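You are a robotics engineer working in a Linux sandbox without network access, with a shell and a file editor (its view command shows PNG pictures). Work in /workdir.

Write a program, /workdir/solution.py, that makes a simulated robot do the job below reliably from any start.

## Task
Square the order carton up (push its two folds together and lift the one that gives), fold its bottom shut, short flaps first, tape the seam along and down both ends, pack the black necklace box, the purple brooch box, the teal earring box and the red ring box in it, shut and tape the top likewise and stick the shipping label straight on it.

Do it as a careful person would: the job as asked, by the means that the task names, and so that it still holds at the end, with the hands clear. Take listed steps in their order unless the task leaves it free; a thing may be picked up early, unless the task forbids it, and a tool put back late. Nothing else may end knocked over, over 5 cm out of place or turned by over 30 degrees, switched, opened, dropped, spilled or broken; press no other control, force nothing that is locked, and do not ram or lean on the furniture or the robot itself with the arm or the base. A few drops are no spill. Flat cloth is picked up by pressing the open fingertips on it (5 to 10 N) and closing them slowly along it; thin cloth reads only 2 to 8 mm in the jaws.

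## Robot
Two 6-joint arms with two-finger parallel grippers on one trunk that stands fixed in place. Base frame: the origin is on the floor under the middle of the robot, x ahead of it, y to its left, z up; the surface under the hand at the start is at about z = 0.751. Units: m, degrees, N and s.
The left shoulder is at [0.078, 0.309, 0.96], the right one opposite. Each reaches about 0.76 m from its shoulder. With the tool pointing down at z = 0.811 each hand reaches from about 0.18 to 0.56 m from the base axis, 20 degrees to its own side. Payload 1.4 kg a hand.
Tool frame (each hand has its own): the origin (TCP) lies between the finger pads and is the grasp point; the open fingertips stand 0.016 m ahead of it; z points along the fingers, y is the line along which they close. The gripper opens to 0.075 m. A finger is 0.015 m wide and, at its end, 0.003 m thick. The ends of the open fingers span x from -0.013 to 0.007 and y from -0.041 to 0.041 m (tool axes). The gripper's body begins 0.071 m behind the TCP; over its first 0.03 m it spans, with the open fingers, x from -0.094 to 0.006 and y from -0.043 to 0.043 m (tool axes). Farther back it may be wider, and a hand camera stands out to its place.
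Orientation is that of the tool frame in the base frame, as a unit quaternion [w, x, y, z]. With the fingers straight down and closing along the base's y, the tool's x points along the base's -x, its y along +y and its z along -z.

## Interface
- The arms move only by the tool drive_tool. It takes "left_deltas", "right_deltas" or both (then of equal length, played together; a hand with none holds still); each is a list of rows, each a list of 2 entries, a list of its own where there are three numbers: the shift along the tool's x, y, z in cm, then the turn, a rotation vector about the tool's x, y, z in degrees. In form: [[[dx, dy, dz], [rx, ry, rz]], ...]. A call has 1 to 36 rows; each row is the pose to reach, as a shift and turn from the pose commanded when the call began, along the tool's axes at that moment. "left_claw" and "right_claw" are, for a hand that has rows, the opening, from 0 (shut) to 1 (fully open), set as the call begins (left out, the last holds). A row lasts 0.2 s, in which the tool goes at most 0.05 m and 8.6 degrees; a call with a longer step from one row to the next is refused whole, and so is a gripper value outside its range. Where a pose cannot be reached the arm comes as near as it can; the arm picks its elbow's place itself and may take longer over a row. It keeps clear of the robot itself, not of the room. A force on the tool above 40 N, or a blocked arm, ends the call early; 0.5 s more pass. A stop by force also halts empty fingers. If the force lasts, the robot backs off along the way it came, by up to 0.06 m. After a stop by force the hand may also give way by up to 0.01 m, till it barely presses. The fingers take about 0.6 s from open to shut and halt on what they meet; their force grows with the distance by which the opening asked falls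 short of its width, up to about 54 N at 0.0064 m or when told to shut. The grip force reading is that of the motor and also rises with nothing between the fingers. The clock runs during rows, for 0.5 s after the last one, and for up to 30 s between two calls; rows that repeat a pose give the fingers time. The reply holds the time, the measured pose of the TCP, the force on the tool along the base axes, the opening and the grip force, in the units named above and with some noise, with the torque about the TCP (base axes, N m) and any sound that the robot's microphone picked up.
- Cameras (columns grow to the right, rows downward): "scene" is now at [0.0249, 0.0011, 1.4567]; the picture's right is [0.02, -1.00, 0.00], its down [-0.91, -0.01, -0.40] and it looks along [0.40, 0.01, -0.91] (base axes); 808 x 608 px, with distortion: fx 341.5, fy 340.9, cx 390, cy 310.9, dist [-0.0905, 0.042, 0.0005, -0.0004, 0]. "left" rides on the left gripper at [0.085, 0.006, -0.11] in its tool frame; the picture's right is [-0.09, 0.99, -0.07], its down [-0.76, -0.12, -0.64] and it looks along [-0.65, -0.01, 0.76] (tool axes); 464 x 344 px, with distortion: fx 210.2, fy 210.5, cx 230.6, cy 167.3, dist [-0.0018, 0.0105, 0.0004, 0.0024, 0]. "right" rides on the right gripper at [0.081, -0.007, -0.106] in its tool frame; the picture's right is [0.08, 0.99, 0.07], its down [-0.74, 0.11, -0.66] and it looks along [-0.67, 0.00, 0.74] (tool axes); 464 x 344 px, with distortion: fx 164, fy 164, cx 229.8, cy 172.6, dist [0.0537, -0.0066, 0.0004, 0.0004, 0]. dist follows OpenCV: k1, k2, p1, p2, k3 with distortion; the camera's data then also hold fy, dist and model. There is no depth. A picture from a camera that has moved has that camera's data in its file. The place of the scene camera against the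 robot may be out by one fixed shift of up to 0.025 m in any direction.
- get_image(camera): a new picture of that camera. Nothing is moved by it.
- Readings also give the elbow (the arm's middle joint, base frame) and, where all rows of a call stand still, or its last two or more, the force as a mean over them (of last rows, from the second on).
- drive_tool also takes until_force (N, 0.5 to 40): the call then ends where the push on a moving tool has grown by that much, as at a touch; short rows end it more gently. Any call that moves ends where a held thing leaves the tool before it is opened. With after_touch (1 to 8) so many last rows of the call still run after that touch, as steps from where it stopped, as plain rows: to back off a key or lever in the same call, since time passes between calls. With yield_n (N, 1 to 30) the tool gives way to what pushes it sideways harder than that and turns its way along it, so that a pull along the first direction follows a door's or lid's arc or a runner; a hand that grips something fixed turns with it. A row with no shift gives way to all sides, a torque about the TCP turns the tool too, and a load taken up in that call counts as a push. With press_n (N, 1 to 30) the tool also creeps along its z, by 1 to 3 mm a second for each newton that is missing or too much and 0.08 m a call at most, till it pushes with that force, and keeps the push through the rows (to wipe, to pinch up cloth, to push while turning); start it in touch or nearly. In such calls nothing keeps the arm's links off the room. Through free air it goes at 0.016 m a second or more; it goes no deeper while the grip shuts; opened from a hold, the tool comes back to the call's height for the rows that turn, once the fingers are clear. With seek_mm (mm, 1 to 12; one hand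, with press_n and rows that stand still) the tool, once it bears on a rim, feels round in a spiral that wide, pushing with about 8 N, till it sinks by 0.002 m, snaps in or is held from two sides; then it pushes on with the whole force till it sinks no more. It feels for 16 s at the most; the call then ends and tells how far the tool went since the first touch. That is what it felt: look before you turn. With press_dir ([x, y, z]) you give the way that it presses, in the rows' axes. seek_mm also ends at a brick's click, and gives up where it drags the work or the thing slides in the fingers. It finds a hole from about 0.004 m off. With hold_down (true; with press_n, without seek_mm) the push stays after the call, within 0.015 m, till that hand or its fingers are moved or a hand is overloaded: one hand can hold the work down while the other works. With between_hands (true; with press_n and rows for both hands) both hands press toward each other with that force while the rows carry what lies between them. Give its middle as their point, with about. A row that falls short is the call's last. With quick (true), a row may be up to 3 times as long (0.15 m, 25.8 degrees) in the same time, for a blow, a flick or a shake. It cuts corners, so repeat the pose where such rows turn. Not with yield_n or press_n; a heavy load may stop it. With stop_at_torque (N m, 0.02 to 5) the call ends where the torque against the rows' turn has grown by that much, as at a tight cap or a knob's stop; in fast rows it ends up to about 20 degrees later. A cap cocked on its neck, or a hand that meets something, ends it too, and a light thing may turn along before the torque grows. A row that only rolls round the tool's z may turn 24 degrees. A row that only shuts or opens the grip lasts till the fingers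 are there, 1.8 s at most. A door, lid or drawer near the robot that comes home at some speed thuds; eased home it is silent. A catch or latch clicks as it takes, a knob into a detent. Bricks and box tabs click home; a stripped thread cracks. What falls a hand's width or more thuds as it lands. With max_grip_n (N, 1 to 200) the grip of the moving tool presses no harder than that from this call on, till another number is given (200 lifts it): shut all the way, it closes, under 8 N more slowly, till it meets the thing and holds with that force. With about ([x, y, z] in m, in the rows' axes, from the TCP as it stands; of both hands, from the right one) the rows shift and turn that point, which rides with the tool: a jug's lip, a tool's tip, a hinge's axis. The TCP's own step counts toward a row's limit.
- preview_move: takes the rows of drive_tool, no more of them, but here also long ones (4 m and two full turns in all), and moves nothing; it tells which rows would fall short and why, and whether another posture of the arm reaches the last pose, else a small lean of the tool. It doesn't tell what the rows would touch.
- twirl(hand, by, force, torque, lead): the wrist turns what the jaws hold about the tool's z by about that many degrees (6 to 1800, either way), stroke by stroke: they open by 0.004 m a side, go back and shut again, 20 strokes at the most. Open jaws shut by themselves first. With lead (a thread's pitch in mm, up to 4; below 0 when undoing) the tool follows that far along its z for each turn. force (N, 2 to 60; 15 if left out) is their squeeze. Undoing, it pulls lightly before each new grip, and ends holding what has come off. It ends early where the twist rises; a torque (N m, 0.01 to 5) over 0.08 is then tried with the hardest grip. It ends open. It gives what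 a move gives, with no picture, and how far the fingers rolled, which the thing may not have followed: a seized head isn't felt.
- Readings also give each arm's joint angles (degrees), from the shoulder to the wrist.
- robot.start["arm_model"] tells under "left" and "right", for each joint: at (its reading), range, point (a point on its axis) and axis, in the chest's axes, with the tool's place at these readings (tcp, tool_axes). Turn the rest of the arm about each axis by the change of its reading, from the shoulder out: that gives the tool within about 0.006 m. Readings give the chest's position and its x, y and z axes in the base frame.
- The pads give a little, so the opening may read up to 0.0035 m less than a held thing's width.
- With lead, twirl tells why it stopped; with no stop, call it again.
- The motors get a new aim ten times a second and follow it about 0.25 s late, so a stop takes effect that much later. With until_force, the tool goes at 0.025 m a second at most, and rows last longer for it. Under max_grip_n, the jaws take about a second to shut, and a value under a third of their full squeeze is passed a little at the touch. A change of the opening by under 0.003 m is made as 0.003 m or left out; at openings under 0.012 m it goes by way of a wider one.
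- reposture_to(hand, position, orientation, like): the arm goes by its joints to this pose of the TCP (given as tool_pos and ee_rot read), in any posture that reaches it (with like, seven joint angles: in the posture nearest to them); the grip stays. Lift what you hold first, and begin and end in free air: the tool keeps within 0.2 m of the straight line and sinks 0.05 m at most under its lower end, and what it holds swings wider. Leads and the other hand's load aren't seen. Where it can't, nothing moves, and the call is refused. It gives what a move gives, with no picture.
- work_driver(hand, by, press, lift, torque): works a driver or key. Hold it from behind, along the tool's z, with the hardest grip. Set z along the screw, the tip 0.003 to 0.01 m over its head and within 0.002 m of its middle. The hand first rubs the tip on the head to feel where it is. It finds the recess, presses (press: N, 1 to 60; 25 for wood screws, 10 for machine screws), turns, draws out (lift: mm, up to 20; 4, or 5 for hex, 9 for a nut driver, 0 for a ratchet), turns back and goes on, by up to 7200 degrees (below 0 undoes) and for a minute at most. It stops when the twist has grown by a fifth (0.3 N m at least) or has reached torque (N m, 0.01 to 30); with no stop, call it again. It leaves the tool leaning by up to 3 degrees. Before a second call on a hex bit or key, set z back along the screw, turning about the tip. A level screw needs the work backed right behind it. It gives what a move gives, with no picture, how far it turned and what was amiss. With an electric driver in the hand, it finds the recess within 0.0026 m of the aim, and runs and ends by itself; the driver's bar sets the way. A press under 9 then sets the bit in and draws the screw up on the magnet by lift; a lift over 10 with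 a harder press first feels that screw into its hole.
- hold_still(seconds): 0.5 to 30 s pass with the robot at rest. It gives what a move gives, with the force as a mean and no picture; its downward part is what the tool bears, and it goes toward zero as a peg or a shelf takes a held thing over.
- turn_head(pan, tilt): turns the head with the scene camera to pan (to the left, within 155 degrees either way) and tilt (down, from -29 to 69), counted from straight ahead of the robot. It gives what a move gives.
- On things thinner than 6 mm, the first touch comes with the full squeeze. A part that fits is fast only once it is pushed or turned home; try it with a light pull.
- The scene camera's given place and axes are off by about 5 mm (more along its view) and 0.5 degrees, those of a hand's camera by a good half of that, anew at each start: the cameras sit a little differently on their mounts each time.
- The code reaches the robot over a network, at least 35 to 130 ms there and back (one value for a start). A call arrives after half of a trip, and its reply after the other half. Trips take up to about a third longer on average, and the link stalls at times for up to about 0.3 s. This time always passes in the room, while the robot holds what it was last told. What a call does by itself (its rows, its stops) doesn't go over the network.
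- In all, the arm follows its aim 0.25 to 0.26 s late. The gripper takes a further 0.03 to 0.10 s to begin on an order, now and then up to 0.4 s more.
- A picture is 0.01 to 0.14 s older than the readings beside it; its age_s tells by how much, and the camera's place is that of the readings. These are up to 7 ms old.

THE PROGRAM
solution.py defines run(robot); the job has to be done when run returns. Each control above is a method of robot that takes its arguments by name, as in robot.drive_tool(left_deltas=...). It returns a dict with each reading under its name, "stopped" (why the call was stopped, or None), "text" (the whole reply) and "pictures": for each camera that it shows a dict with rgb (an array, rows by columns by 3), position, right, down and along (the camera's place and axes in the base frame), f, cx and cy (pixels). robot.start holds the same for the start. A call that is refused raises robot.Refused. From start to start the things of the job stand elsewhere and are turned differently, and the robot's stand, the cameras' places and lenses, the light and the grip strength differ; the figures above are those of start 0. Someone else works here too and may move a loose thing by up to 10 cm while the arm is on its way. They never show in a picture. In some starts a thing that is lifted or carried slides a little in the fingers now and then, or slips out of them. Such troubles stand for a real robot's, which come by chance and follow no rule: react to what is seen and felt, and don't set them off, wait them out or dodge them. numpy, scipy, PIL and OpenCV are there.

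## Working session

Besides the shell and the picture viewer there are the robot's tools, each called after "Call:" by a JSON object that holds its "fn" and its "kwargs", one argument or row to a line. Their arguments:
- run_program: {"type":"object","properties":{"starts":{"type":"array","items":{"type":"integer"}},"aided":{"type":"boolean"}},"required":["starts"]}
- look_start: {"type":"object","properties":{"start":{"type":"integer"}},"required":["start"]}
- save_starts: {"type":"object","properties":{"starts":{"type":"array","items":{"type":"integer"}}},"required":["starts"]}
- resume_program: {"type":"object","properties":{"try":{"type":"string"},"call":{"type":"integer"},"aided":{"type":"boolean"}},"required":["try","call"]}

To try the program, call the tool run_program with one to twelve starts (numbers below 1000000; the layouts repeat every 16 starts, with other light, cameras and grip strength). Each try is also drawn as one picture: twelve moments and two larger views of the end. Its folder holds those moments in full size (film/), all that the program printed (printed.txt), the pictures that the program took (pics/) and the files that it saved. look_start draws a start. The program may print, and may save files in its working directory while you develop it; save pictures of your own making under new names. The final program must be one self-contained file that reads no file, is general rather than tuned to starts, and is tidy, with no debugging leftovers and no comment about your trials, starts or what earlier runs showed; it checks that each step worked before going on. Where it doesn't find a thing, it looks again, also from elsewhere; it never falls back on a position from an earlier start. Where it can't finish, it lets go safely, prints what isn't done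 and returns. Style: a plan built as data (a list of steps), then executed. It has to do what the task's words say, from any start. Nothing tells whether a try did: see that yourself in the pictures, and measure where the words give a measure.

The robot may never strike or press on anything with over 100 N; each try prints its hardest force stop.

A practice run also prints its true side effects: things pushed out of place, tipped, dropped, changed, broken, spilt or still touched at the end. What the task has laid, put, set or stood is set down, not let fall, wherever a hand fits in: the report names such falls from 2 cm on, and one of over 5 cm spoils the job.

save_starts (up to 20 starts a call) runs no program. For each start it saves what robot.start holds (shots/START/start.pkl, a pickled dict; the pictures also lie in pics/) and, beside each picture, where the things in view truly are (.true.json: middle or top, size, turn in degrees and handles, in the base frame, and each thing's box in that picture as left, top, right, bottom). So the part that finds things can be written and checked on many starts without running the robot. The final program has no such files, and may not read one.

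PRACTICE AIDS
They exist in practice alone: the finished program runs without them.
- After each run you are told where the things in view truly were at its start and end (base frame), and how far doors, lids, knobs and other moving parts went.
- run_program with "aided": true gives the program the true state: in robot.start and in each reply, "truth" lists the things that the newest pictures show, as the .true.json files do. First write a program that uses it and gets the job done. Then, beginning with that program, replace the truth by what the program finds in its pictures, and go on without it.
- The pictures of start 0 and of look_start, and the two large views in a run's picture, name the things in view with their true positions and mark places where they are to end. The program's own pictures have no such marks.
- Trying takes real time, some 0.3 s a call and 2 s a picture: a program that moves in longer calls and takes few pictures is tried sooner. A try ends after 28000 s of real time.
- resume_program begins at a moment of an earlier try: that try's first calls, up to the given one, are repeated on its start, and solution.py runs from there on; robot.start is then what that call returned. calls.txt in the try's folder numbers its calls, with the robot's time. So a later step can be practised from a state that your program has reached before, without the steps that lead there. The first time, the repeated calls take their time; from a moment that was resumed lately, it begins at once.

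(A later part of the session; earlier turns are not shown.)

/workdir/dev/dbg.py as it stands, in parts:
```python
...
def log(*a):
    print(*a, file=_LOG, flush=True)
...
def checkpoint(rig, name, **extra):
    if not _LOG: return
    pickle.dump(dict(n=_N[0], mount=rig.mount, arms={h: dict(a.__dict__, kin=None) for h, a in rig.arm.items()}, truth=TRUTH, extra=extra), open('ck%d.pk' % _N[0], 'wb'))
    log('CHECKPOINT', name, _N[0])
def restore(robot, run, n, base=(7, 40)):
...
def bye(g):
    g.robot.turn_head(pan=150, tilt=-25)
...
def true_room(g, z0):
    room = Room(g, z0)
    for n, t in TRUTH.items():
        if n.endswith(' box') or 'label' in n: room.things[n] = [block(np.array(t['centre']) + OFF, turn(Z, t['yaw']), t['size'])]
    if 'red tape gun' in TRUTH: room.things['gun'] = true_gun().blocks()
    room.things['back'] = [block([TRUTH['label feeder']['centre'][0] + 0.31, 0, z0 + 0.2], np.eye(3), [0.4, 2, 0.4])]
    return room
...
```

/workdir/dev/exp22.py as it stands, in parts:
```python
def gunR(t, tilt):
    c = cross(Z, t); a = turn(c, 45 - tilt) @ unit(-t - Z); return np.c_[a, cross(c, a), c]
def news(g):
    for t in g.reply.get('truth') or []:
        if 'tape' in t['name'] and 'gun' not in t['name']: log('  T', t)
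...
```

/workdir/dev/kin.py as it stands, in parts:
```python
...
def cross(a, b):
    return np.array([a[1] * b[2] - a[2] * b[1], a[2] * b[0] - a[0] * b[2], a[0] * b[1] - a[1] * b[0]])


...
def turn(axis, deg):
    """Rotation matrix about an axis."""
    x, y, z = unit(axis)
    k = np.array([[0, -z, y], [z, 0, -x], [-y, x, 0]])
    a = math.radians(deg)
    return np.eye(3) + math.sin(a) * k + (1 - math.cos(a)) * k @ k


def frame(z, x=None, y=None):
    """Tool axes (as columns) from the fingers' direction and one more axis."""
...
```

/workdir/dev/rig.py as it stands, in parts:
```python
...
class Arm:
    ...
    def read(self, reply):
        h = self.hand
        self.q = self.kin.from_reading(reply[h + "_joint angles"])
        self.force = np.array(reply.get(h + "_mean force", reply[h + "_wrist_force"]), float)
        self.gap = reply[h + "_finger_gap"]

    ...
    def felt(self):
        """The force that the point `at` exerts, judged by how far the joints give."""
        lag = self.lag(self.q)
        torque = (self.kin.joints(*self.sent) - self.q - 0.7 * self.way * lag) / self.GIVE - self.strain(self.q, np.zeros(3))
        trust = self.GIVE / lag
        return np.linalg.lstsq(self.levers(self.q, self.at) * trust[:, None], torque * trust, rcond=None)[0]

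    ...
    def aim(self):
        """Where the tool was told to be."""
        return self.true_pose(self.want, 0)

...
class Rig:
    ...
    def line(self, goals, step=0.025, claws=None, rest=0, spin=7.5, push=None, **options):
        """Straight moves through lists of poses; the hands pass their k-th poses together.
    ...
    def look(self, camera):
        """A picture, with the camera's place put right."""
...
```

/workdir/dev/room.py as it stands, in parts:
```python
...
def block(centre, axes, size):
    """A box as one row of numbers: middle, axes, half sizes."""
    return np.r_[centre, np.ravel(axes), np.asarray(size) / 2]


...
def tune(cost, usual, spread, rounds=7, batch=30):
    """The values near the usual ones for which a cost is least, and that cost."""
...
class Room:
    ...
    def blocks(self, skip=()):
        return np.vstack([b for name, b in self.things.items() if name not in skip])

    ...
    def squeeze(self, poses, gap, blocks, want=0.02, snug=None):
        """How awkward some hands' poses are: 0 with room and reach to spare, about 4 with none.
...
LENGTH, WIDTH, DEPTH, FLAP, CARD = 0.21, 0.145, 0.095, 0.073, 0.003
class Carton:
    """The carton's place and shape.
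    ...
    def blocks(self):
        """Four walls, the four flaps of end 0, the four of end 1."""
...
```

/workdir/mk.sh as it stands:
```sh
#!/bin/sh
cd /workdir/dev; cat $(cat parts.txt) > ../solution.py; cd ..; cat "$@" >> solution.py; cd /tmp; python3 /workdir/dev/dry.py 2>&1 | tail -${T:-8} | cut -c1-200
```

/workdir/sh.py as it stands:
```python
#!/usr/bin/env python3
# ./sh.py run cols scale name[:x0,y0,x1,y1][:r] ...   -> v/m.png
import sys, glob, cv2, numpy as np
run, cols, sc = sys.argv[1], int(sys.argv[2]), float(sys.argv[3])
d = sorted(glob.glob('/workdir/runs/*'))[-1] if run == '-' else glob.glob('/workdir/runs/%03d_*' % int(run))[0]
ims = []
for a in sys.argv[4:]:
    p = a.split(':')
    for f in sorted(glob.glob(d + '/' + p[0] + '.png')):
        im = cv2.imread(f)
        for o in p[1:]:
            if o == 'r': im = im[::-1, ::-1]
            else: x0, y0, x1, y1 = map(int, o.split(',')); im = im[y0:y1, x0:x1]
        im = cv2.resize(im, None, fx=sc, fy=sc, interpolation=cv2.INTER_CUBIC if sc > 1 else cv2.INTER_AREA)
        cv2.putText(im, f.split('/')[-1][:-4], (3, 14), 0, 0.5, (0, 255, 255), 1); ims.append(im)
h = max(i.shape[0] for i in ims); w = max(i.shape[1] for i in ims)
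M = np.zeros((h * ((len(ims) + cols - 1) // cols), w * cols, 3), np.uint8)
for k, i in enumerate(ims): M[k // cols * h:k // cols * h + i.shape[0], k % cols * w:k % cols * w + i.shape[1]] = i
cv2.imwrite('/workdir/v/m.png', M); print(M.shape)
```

Call:
{"fn": "resume_program", "kwargs": {
  "try": "028_start3",
  "call": 125,
  "aided": true
}}

```text
start 3: the program ran to its end; ended at 180 s after 16 calls; force stops 0; side effects: order carton back bottom is still touched; order carton front bottom is still touched; order gun is still touched; picture: runs/029_start3/film.png
truly, at the start (base frame, m): order carton middle [0.466, -0.13, 0.746], turned -87.0 degrees; black necklace box middle [0.392, 0.201, 0.759], turned -120.0 degrees; order carton inside top [0.424, -0.132, 0.82], turned -87.0 degrees; purple brooch box middle [0.351, 0.082, 0.761], turned -90.0 degrees; teal earring box middle [0.457, 0.096, 0.76], turned -101.0 degrees; red ring box middle [0.498, 0.204, 0.765], turned -83.0 degrees; shipping label middle [0.595, 0.101, 0.82], turned -95.0 degrees; order carton left bottom flap middle [0.384, -0.101, 0.752], turned to 0.0 degrees (shut 90.0, open 0.0); order carton front bottom flap middle [0.382, -0.133, 0.746], turned to 0.0 degrees (shut 90.0, open 0.0); order carton left wall middle [0.465, -0.097, 0.752], turned to 2.0 degrees (shut 90.0, open 0.0); order carton back bottom flap middle [0.389, -0.278, 0.755], turned to 0.0 degrees (shut 90.0, open 0.0); order carton back wall middle [0.473, -0.274, 0.755], turned to 178.0 degrees (shut 90.0, open 0.0); order carton left top flap middle [0.545, -0.093, 0.752], turned to 0.0 degrees (shut 90.0, open 0.0); order carton front top flap middle [0.55, -0.126, 0.746], turned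 to 0.0 degrees (shut 90.0, open 0.0); order carton back top flap middle [0.557, -0.271, 0.755], turned to 0.0 degrees (shut 90.0, open 0.0); label feeder middle [0.621, 0.098, 0.782], turned -95.0 degrees
truly, at the end (base frame, m): order carton middle [0.408, -0.224, 0.865], turned -47.0 degrees; shipping label middle [0.592, 0.126, 0.82], turned -123.0 degrees; order carton left bottom flap middle [0.415, -0.125, 0.904], turned to 98.3 degrees (shut 90.0, open 0.0); red tape gun middle [0.496, -0.207, 1.069], turned -49.0 degrees; order carton left wall middle [0.392, -0.097, 0.865], turned to 87.3 degrees (shut 90.0, open 0.0); order carton front bottom flap middle [0.435, -0.199, 0.913], turned to 90.5 degrees (shut 90.0, open 0.0); order carton back bottom flap middle [0.494, -0.153, 0.913], turned to 90.5 degrees (shut 90.0, open 0.0); order carton back wall middle [0.521, -0.128, 0.865], turned to 92.7 degrees (shut 90.0, open 0.0); order carton left top flap middle [0.392, -0.097, 0.785], turned to -0.5 degrees (shut 90.0, open 0.0); order carton back top flap middle [0.52, -0.129, 0.781], turned to 1.5 degrees (shut 90.0, open 0.0); label feeder middle [0.621, 0.098, 0.782], turned -95.0 degrees
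truly, parts that move: order carton left bottom flap turns from 90 (shut) to 0 (open) degrees: 0 at the start, 0 to 105.6 on the way, 98.3 at the end; order carton front bottom flap turns from 90 (shut) to 0 (open) degrees: 0 at the start, -1 to 90.5 on the way, 90.5 at the end; order carton left wall turns from 90 (shut) to 0 (open) degrees: 2 at the start, 2 to 87.3 on the way, 87.3 at the end; order carton back bottom flap turns from 90 (shut) to 0 (open) degrees: 0 at the start, -0.5 to 90.5 on the way, 90.5 at the end; order carton back wall turns from 90 (shut) to 0 (open) degrees: 178 at the start, 92.7 to 178 on the way, 92.7 at the end; order carton left top flap turns from 90 (shut) to 0 (open) degrees: 0 at the start, -0.6 to 0 on the way, -0.5 at the end; order carton front top flap turns from 90 (shut) to 0 (open) degrees: 0 at the start, -0.2 to 2.6 on the way, 1.5 at the end; order carton back top flap turns from 90 (shut) to 0 (open) degrees: 0 at the start, 0 to 1.5 on the way, 1.5 at the end
```

```bash
cd /workdir && ./lg 40; ./sh.py - 3 1 '13[5-9]s:200,50,660,400' '1*l:r' '1*r'
```

```text
/workdir/runs/029_start3/
PIC 126s C[0.408,-0.224,0.865] y-47 t90 fbf=90 ftf=1.5 gun[0.547,-0.455,0.89] y33 t1 kbf=90 lbf=98 ltf=-1 lw=87 rbf=98 rtf=1
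[0.166 0.031 0.07 ] [-0.004  0.295  0.526]
#127 t=164 r[576 -295 1045] e[-3 0 -5] f[1 0 -1] g22.0  gun[0.588,-0.311,1.013] y-48 t90 ltf=0
   roller s -150 c 3 z -49 F [-0.3 -0.7 -1.2]
PIC 128s 
#129 t=166 r[556 -272 1048] e[1 -2 -2] f[0 0 0] g22.0  gun[0.569,-0.289,1.015] y-49 t90
   roller s -123 c 2 z -47 F [ 0.3 -0.1  0.2]
#130 t=167 r[557 -271 1048] e[1 -2 -2] f[-2 2 0] g22.0  
   roller s -123 c 1 z -47 F [3.2 0.1 0.3]
#131 t=169 r[557 -271 1074] e[2 -1 -1] f[-3 2 2] g22.0  C[0.407,-0.224,0.865] y-47 t90 gun[0.569,-0.288,1.041] y-47 t90
   roller s -123 c -1 z -21 F [3.4 0.8 1.5]
#132 t=170 r[556 -267 1100] e[0 2 5] f[-2 2 0] g22.0 heard: rip C[0.408,-0.224,0.865] y-47 t90 gun[0.567,-0.284,1.067] y-44 t90
   roller s -118 c -3 z 5 F [ 2.7 -0.3 -0.1]
#133 t=172 r[542 -250 1103] e[-11 16 0] f[-1 0 -3] g22.0 heard: rip gun[0.55,-0.263,1.068] y-15 t90
   roller s -79 c -3 z 11 F [ 0.6  0.4 -2.8]
#134 t=173 r[535 -245 1104] e[-10 13 -3] f[0 0 -5] g22.0 heard: rip gun[0.543,-0.258,1.068] y-54 t90
   roller s -73 c -0 z 11 F [ 0.1 -0.  -5.2]
PIC 135s 
#136 t=174 r[520 -229 1105] e[-9 11 -2] f[0 0 -5] g22.0 heard: rip gun[0.529,-0.243,1.069] y-49 t90
   roller s -53 c -0 z 12 F [ 0.4  0.1 -4.8]
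#137 t=177 r[487 -193 1105] e[-8 10 -2] f[0 0 -5] g22.0 heard: rip gun[0.496,-0.207,1.069] y-49 t90
   roller s -5 c -0 z 12 F [ 0.4  0.1 -4.6]
PIC 138s 
PIC 139l ktf=1.5
PIC 140r label[0.592,0.126,0.82] y-123 t0
CHECKPOINT taping 140
(700, 1392, 3)
```

View /workdir/v/m.png

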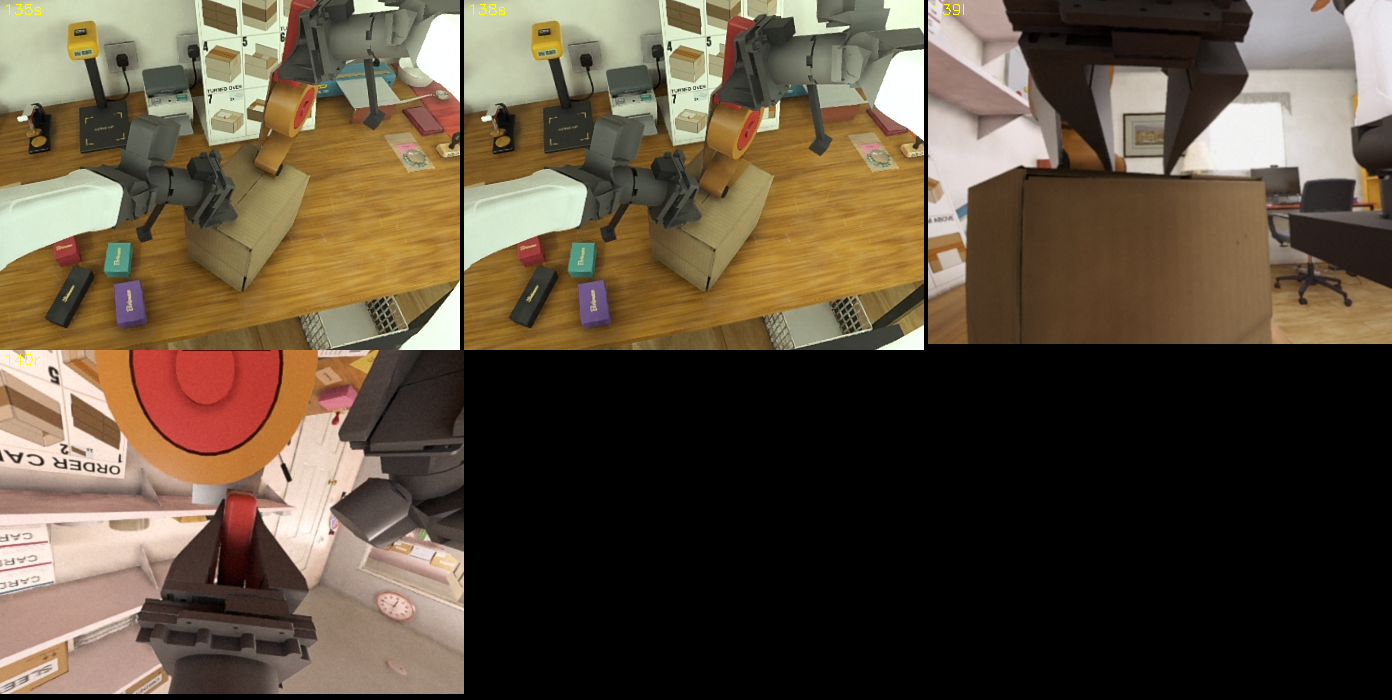

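```bash
cd /workdir && ls runs/029_start3/film/ && python3 -c "
import cv2
im=cv2.imread('runs/029_start3/film.png');print(im.shape)" && ./sh.py - 2 4 '135s:400,140,540,280' '138s:400,140,540,280'
```

```text
00_129s.png
01_138s.png
02_138s.png
03_145s.png
04_153s.png
05_159s.png
06_159s.png
07_164s.png
08_173s.png
09_177s.png
10_177s.png
11_180s.png
(1000, 1280, 3)
(560, 1120, 3)
```

View /workdir/v/m.png

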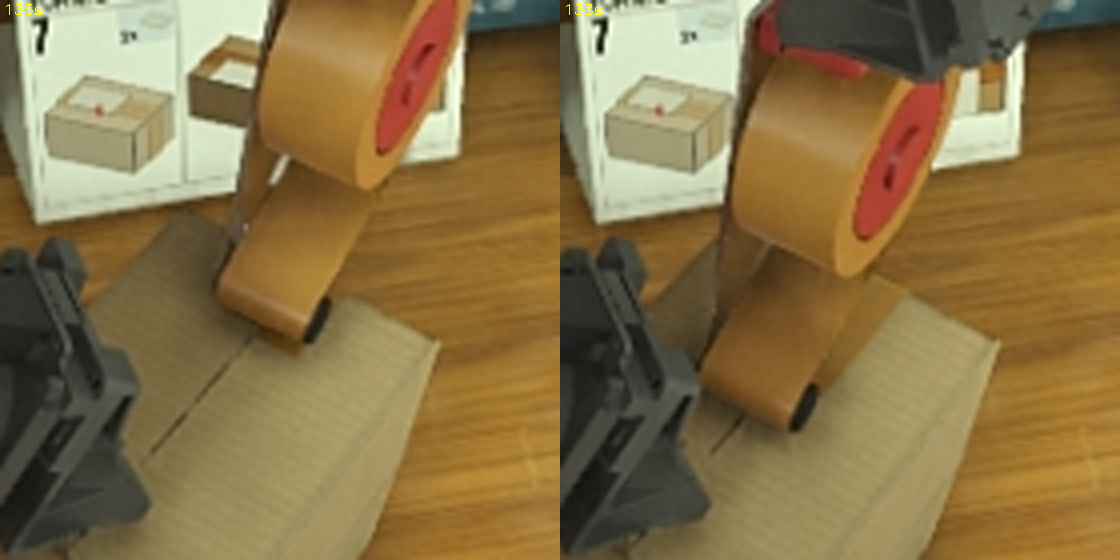

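View /workdir/runs/029_start3/film.png

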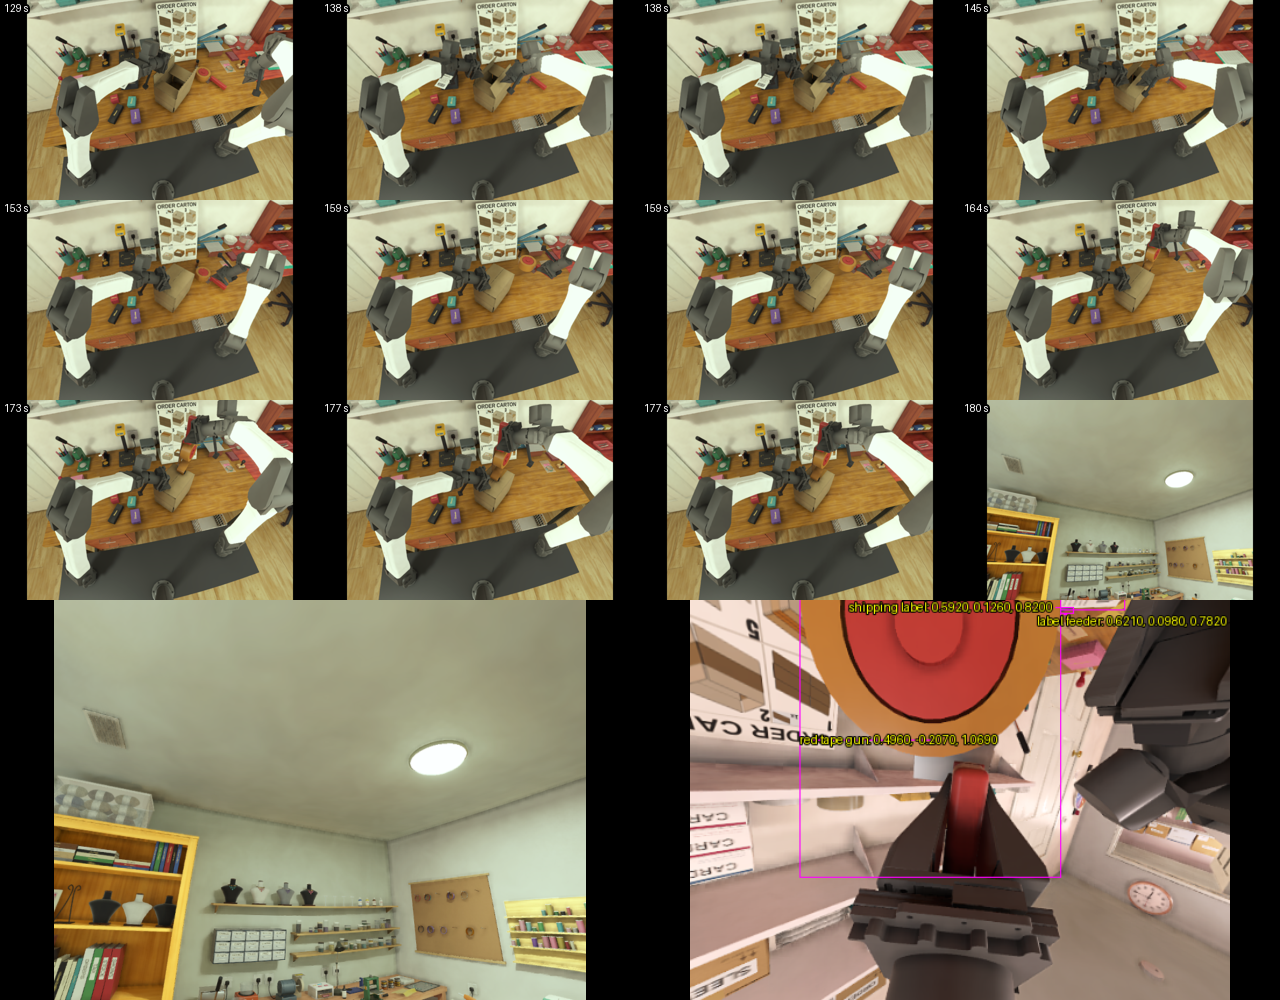

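```bash
cd /workdir
python3 - <<'E'
s=open('dev/exp22.py').read()
a=s.index('def run')
open('dev/prim.py','a').write('\n'+s[:a])
E
cat > dev/exp23.py <<'E'
def run(robot):
    g, ex = restore(robot, 29, 140); z0 = ex['z0']; RG = ex['RG']; c = Carton(**ex['c'])
    room = true_room(g, z0); room.things['carton'] = c.blocks(); del room.things['gun']
    A, L = g.arm['right'], g.arm['left']
    t = -c.R[:, 0]; top = c.p + (DEPTH / 2 + 0.002) * Z; n = c.R[:, 1]
    def at(s, z, tilt):
        R = gunR(t, tilt) @ RG; return top + s * t + z * Z - R @ A.at, R
    def where():
        p, R = A.pose; d = p + R @ A.at - top; k = cross(Z, t); a = (R @ RG.T)[:, 0]
        log('   roller s %.0f c %.0f z %.0f tilt %.0f' % (1000 * d @ t, 1000 * d @ k, 1000 * d[2], math.degrees(math.atan2(-a[2], -a @ t))), 'F', np.round([A.felt @ t, A.felt @ k, A.felt[2]], 1)); news(g)
    def mv(ps, F, **k):
        g.line({'right': [at(*p) for p in ps]}, push={'right': F[0] * t + F[1] * Z}, **{'step': 0.006, **k}); where()
    lane = np.array([block(top + 0.15 * Z, c.R, [0.6, 0.06, 0.3])])
    def side(x):
        R = turn(Z, x[0]) @ turn(cross(-n, Z), x[1]) @ frame(-Z, x=n)
        return top + 0.058 * n + 0.02 * t - R @ [0.007, 0, 0.015], R
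    x, k = tune(lambda x: room.squeeze({'left': side(x)}, 0.01, room.blocks(['carton'])) + room.squeeze({'left': side(x)}, 0.01, lane, 0.015), [25, 60], [15, 8]); log(x, k)
    g.line({'left': L.aim, 'right': at(-0.005, 0.012, 85)}, rest=2, push={'left': 0 * Z, 'right': -6 * Z})
    S = side(x); g.line({'left': [(L.aim[0] + 0.015 * Z, L.aim[1]), (S[0] + 0.015 * Z, S[1]), S]}); g.line({'left': S}, rest=2, push={'left': -9 * Z})
    mv([(0.095, 0.012, 50)], (0.3, -4), step=0.012); mv([(0.108, 0.012, 30)], (0, -4), step=0.003); g.look('scene')
    mv([(0.1175, 0.0085, 25)], (-2, -2), step=0.003); mv([(0.121, 0, 22)], (-3, 0), step=0.003); mv([(0.121, -0.03, 22)], (-3, 0)); mv([(0.121, -0.06, 22)], (-3, 0)); g.look('scene')
    checkpoint(g, 'down', **ex)
    for tilt in (35, 45, 52): mv([(0.121, -0.06, tilt)], (-3, 0))
    g.look('scene'); g.look('left')
    bye(g)
E
T=30 ./mk.sh dev/prim.py dev/exp23.py | grep -v '~~' | sed -n '1p;$p'
```

```text
[33.92  62.926] 0.0003937660065501461
dry ok: 17 calls, 25 s
```

Call:
{"fn": "resume_program", "kwargs": {
  "try": "029_start3",
  "call": 140,
  "aided": true
}}

```text
start 3: the program ran to its end; ended at 207 s after 17 calls; force stops 0; side effects: order carton back bottom is still touched; order gun is still touched; picture: runs/030_start3/film.png
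truly, at the start (base frame, m): order carton middle [0.466, -0.13, 0.746], turned -87.0 degrees; black necklace box middle [0.392, 0.201, 0.759], turned -120.0 degrees; order carton inside top [0.424, -0.132, 0.82], turned -87.0 degrees; purple brooch box middle [0.351, 0.082, 0.761], turned -90.0 degrees; teal earring box middle [0.457, 0.096, 0.76], turned -101.0 degrees; red ring box middle [0.498, 0.204, 0.765], turned -83.0 degrees; shipping label middle [0.595, 0.101, 0.82], turned -95.0 degrees; order carton left bottom flap middle [0.384, -0.101, 0.752], turned to 0.0 degrees (shut 90.0, open 0.0); order carton front bottom flap middle [0.382, -0.133, 0.746], turned to 0.0 degrees (shut 90.0, open 0.0); order carton left wall middle [0.465, -0.097, 0.752], turned to 2.0 degrees (shut 90.0, open 0.0); order carton back bottom flap middle [0.389, -0.278, 0.755], turned to 0.0 degrees (shut 90.0, open 0.0); order carton back wall middle [0.473, -0.274, 0.755], turned to 178.0 degrees (shut 90.0, open 0.0); order carton left top flap middle [0.545, -0.093, 0.752], turned to 0.0 degrees (shut 90.0, open 0.0); order carton front top flap middle [0.55, -0.126, 0.746], turned to 0.0 degrees (shut 90.0, open 0.0); order carton back top flap middle [0.557, -0.271, 0.755], turned to 0.0 degrees (shut 90.0, open 0.0); label feeder middle [0.621, 0.098, 0.782], turned -95.0 degrees
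truly, at the end (base frame, m): black necklace box middle [0.392, 0.201, 0.759], turned -120.0 degrees; teal earring box middle [0.457, 0.096, 0.76], turned -101.0 degrees; red ring box middle [0.498, 0.204, 0.765], turned -83.0 degrees; shipping label middle [0.592, 0.126, 0.82], turned -123.0 degrees; order carton back bottom flap middle [0.495, -0.152, 0.913], turned to 90.5 degrees (shut 90.0, open 0.0); red tape gun middle [0.368, -0.081, 1.052], turned -53.0 degrees; order carton back wall middle [0.522, -0.127, 0.865], turned to 92.7 degrees (shut 90.0, open 0.0); order carton front bottom flap middle [0.436, -0.197, 0.913], turned to 90.5 degrees (shut 90.0, open 0.0); order carton left wall middle [0.393, -0.096, 0.865], turned to 87.3 degrees (shut 90.0, open 0.0); order carton back top flap middle [0.521, -0.128, 0.781], turned to 2.9 degrees (shut 90.0, open 0.0); order carton left top flap middle [0.393, -0.096, 0.785], turned to -0.5 degrees (shut 90.0, open 0.0); label feeder middle [0.621, 0.098, 0.782], turned -95.0 degrees
truly, parts that move: order carton left bottom flap turns from 90 (shut) to 0 (open) degrees: 0 at the start, 0 to 98.3 on the way, 98.3 at the end; order carton front bottom flap turns from 90 (shut) to 0 (open) degrees: 0 at the start, 0 to 90.5 on the way, 90.5 at the end; order carton left wall turns from 90 (shut) to 0 (open) degrees: 2 at the start, 2 to 87.3 on the way, 87.3 at the end; order carton back bottom flap turns from 90 (shut) to 0 (open) degrees: 0 at the start, 0 to 90.5 on the way, 90.5 at the end; order carton back wall turns from 90 (shut) to 0 (open) degrees: 178 at the start, 92.7 to 178 on the way, 92.7 at the end; order carton left top flap turns from 90 (shut) to 0 (open) degrees: 0 at the start, -0.6 to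 0 on the way, -0.5 at the end; order carton front top flap turns from 90 (shut) to 0 (open) degrees: 0 at the start, 0 to 1.5 on the way, 0.1 at the end; order carton back top flap turns from 90 (shut) to 0 (open) degrees: 0 at the start, 0 to 2.9 on the way, 2.9 at the end
```

```bash
cd /workdir && ./lg 40; ./sh.py - 3 1.6 '1*s:290,130,590,400'
```

```text
/workdir/runs/030_start3/
[33.92  62.926] 0.0003937660065501461
#141 t=178 l[420 -124 925] e[-2 -1 0] f[0 0 0] g32.0 r[474 -181 1106] e[-3 3 0] f[0 0 -6] g22.0 heard: rip C[0.408,-0.224,0.865] y-47 t90 fbf=90 gun[0.485,-0.196,1.071] y-47 t90 kbf=90 ktf=1.5 label[0.592,0.126,0.82] y-123 t0 lbf=98 lw=87 rbf=98
#142 t=180 l[490 -109 933] e[-2 3 7] f[-1 1 0] g32.0  ktf=1.6
#143 t=181 l[491 -108 924] e[-1 3 -1] f[0 0 -8] g32.0  C[0.407,-0.224,0.865] y-47 t90 gun[0.485,-0.197,1.071] y-47 t90 ktf=1.4
#144 t=186 r[338 -33 1082] e[0 -2 1] f[-1 0 -4] g21.7 heard: rip, rip, rip C[0.408,-0.223,0.865] y-47 t90 gun[0.363,-0.063,1.065] y-48 t90 ktf=2.1
   roller s 92 c 0 z 14 tilt 50 F [ 0.6  0.3 -3.9]
#145 t=191 r[297 11 1038] e[0 -2 -2] f[-1 0 -3] g21.7  gun[0.325,-0.022,1.036] y-48 t89
   roller s 105 c 3 z 13 tilt 29 F [ 1.   0.5 -3.4]
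PIC 146s ftf=1
#147 t=194 r[286 21 1022] e[2 -6 -2] f[0 0 -2] g21.7  gun[0.313,-0.012,1.024] y-50 t89
   roller s 108 c 7 z 12 tilt 23 F [-0.2  0.3 -1.8]
#148 t=196 r[283 19 1007] e[5 -14 0] f[0 0 -1] g21.7  gun[0.31,-0.016,1.014] y-52 t89
   roller s 101 c 17 z 13 tilt 18 F [ 0.3  0.3 -0.8]
#149 t=197 r[284 16 993] e[6 -18 16] f[0 0 -6] g22.0  gun[0.309,-0.02,1.004] y-53 t88
   roller s 92 c 23 z 11 tilt 13 F [-0.4  0.1 -5.7]
#150 t=199 r[285 13 970] e[7 -21 23] f[0 -1 -10] g22.2  ftf=1.2 gun[0.309,-0.022,0.987] y-54 t86 ktf=1.8
   roller s 84 c 29 z 4 tilt 8 F [ -0.2   0.8 -10.1]
PIC 151s 
CHECKPOINT down 151
#152 t=201 r[307 -13 1011] e[12 -28 31] f[1 0 -11] g22.2  gun[0.331,-0.052,1.018] y-56 t89 ktf=1.9
   roller s 68 c 29 z 5 tilt 22 F [ -0.6  -0.5 -10.5]
#153 t=203 r[327 -31 1039] e[16 -29 38] f[1 1 -10] g22.2  gun[0.351,-0.07,1.038] y-55 t90 ktf=2.5
   roller s 60 c 20 z 6 tilt 32 F [ -0.1  -1.5 -10.3]
#154 t=204 r[344 -44 1059] e[20 -27 46] f[1 2 -10] g22.2 heard: snap, rip C[0.409,-0.222,0.865] y-47 t90 gun[0.368,-0.081,1.052] y-53 t93 ktf=2.9
   roller s 58 c 7 z 7 tilt 40 F [ 0.3 -1.9 -9.7]
PIC 155s ftf=0
PIC 156l 
(432, 1440, 3)
```

View /workdir/v/m.png

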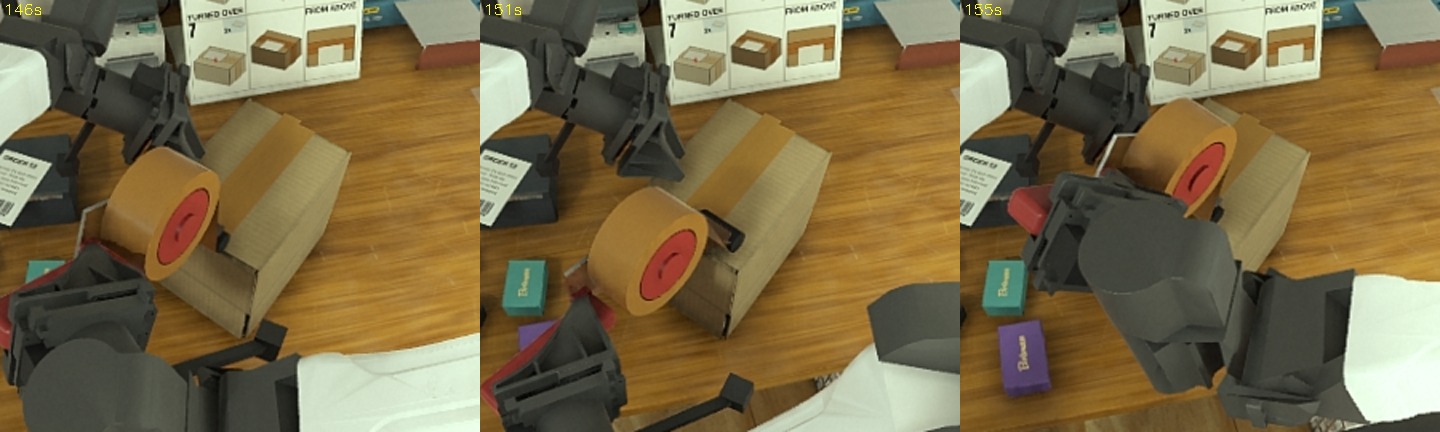

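```bash
cd /workdir && ls && ls dev && cat dev/parts.txt && cat mk.sh && cat lg
```

```text
dev
lg
mk.sh
pics
runs
sh.py
shots
solution.py
start0
v
ba.py
ba2.py
calib.py
cam.py
dbg.py
dry.py
exp1.py
exp10.py
exp11.py
exp12.py
exp13.py
exp14.py
exp15.py
exp16.py
exp17.py
exp18.py
exp19.py
exp2.py
exp20.py
exp21.py
exp22.py
exp23.py
exp3.py
exp4.py
exp5.py
exp6.py
exp7.py
exp8.py
exp9.py
kin.py
lib.py
mont.py
parts.txt
prim.py
ref.py
rig.py
room.py
tcal.py
kin.py rig.py cam.py calib.py room.py dbg.py
#!/bin/sh
cd /workdir/dev; cat $(cat parts.txt) > ../solution.py; cd ..; cat "$@" >> solution.py; cd /tmp; python3 /workdir/dev/dry.py 2>&1 | tail -${T:-8} | cut -c1-200
#!/bin/sh
d=$(ls -d /workdir/runs/*/ | tail -1); echo $d; cut -c1-${2:-260} $d/log.txt | tail -${1:-70}
```

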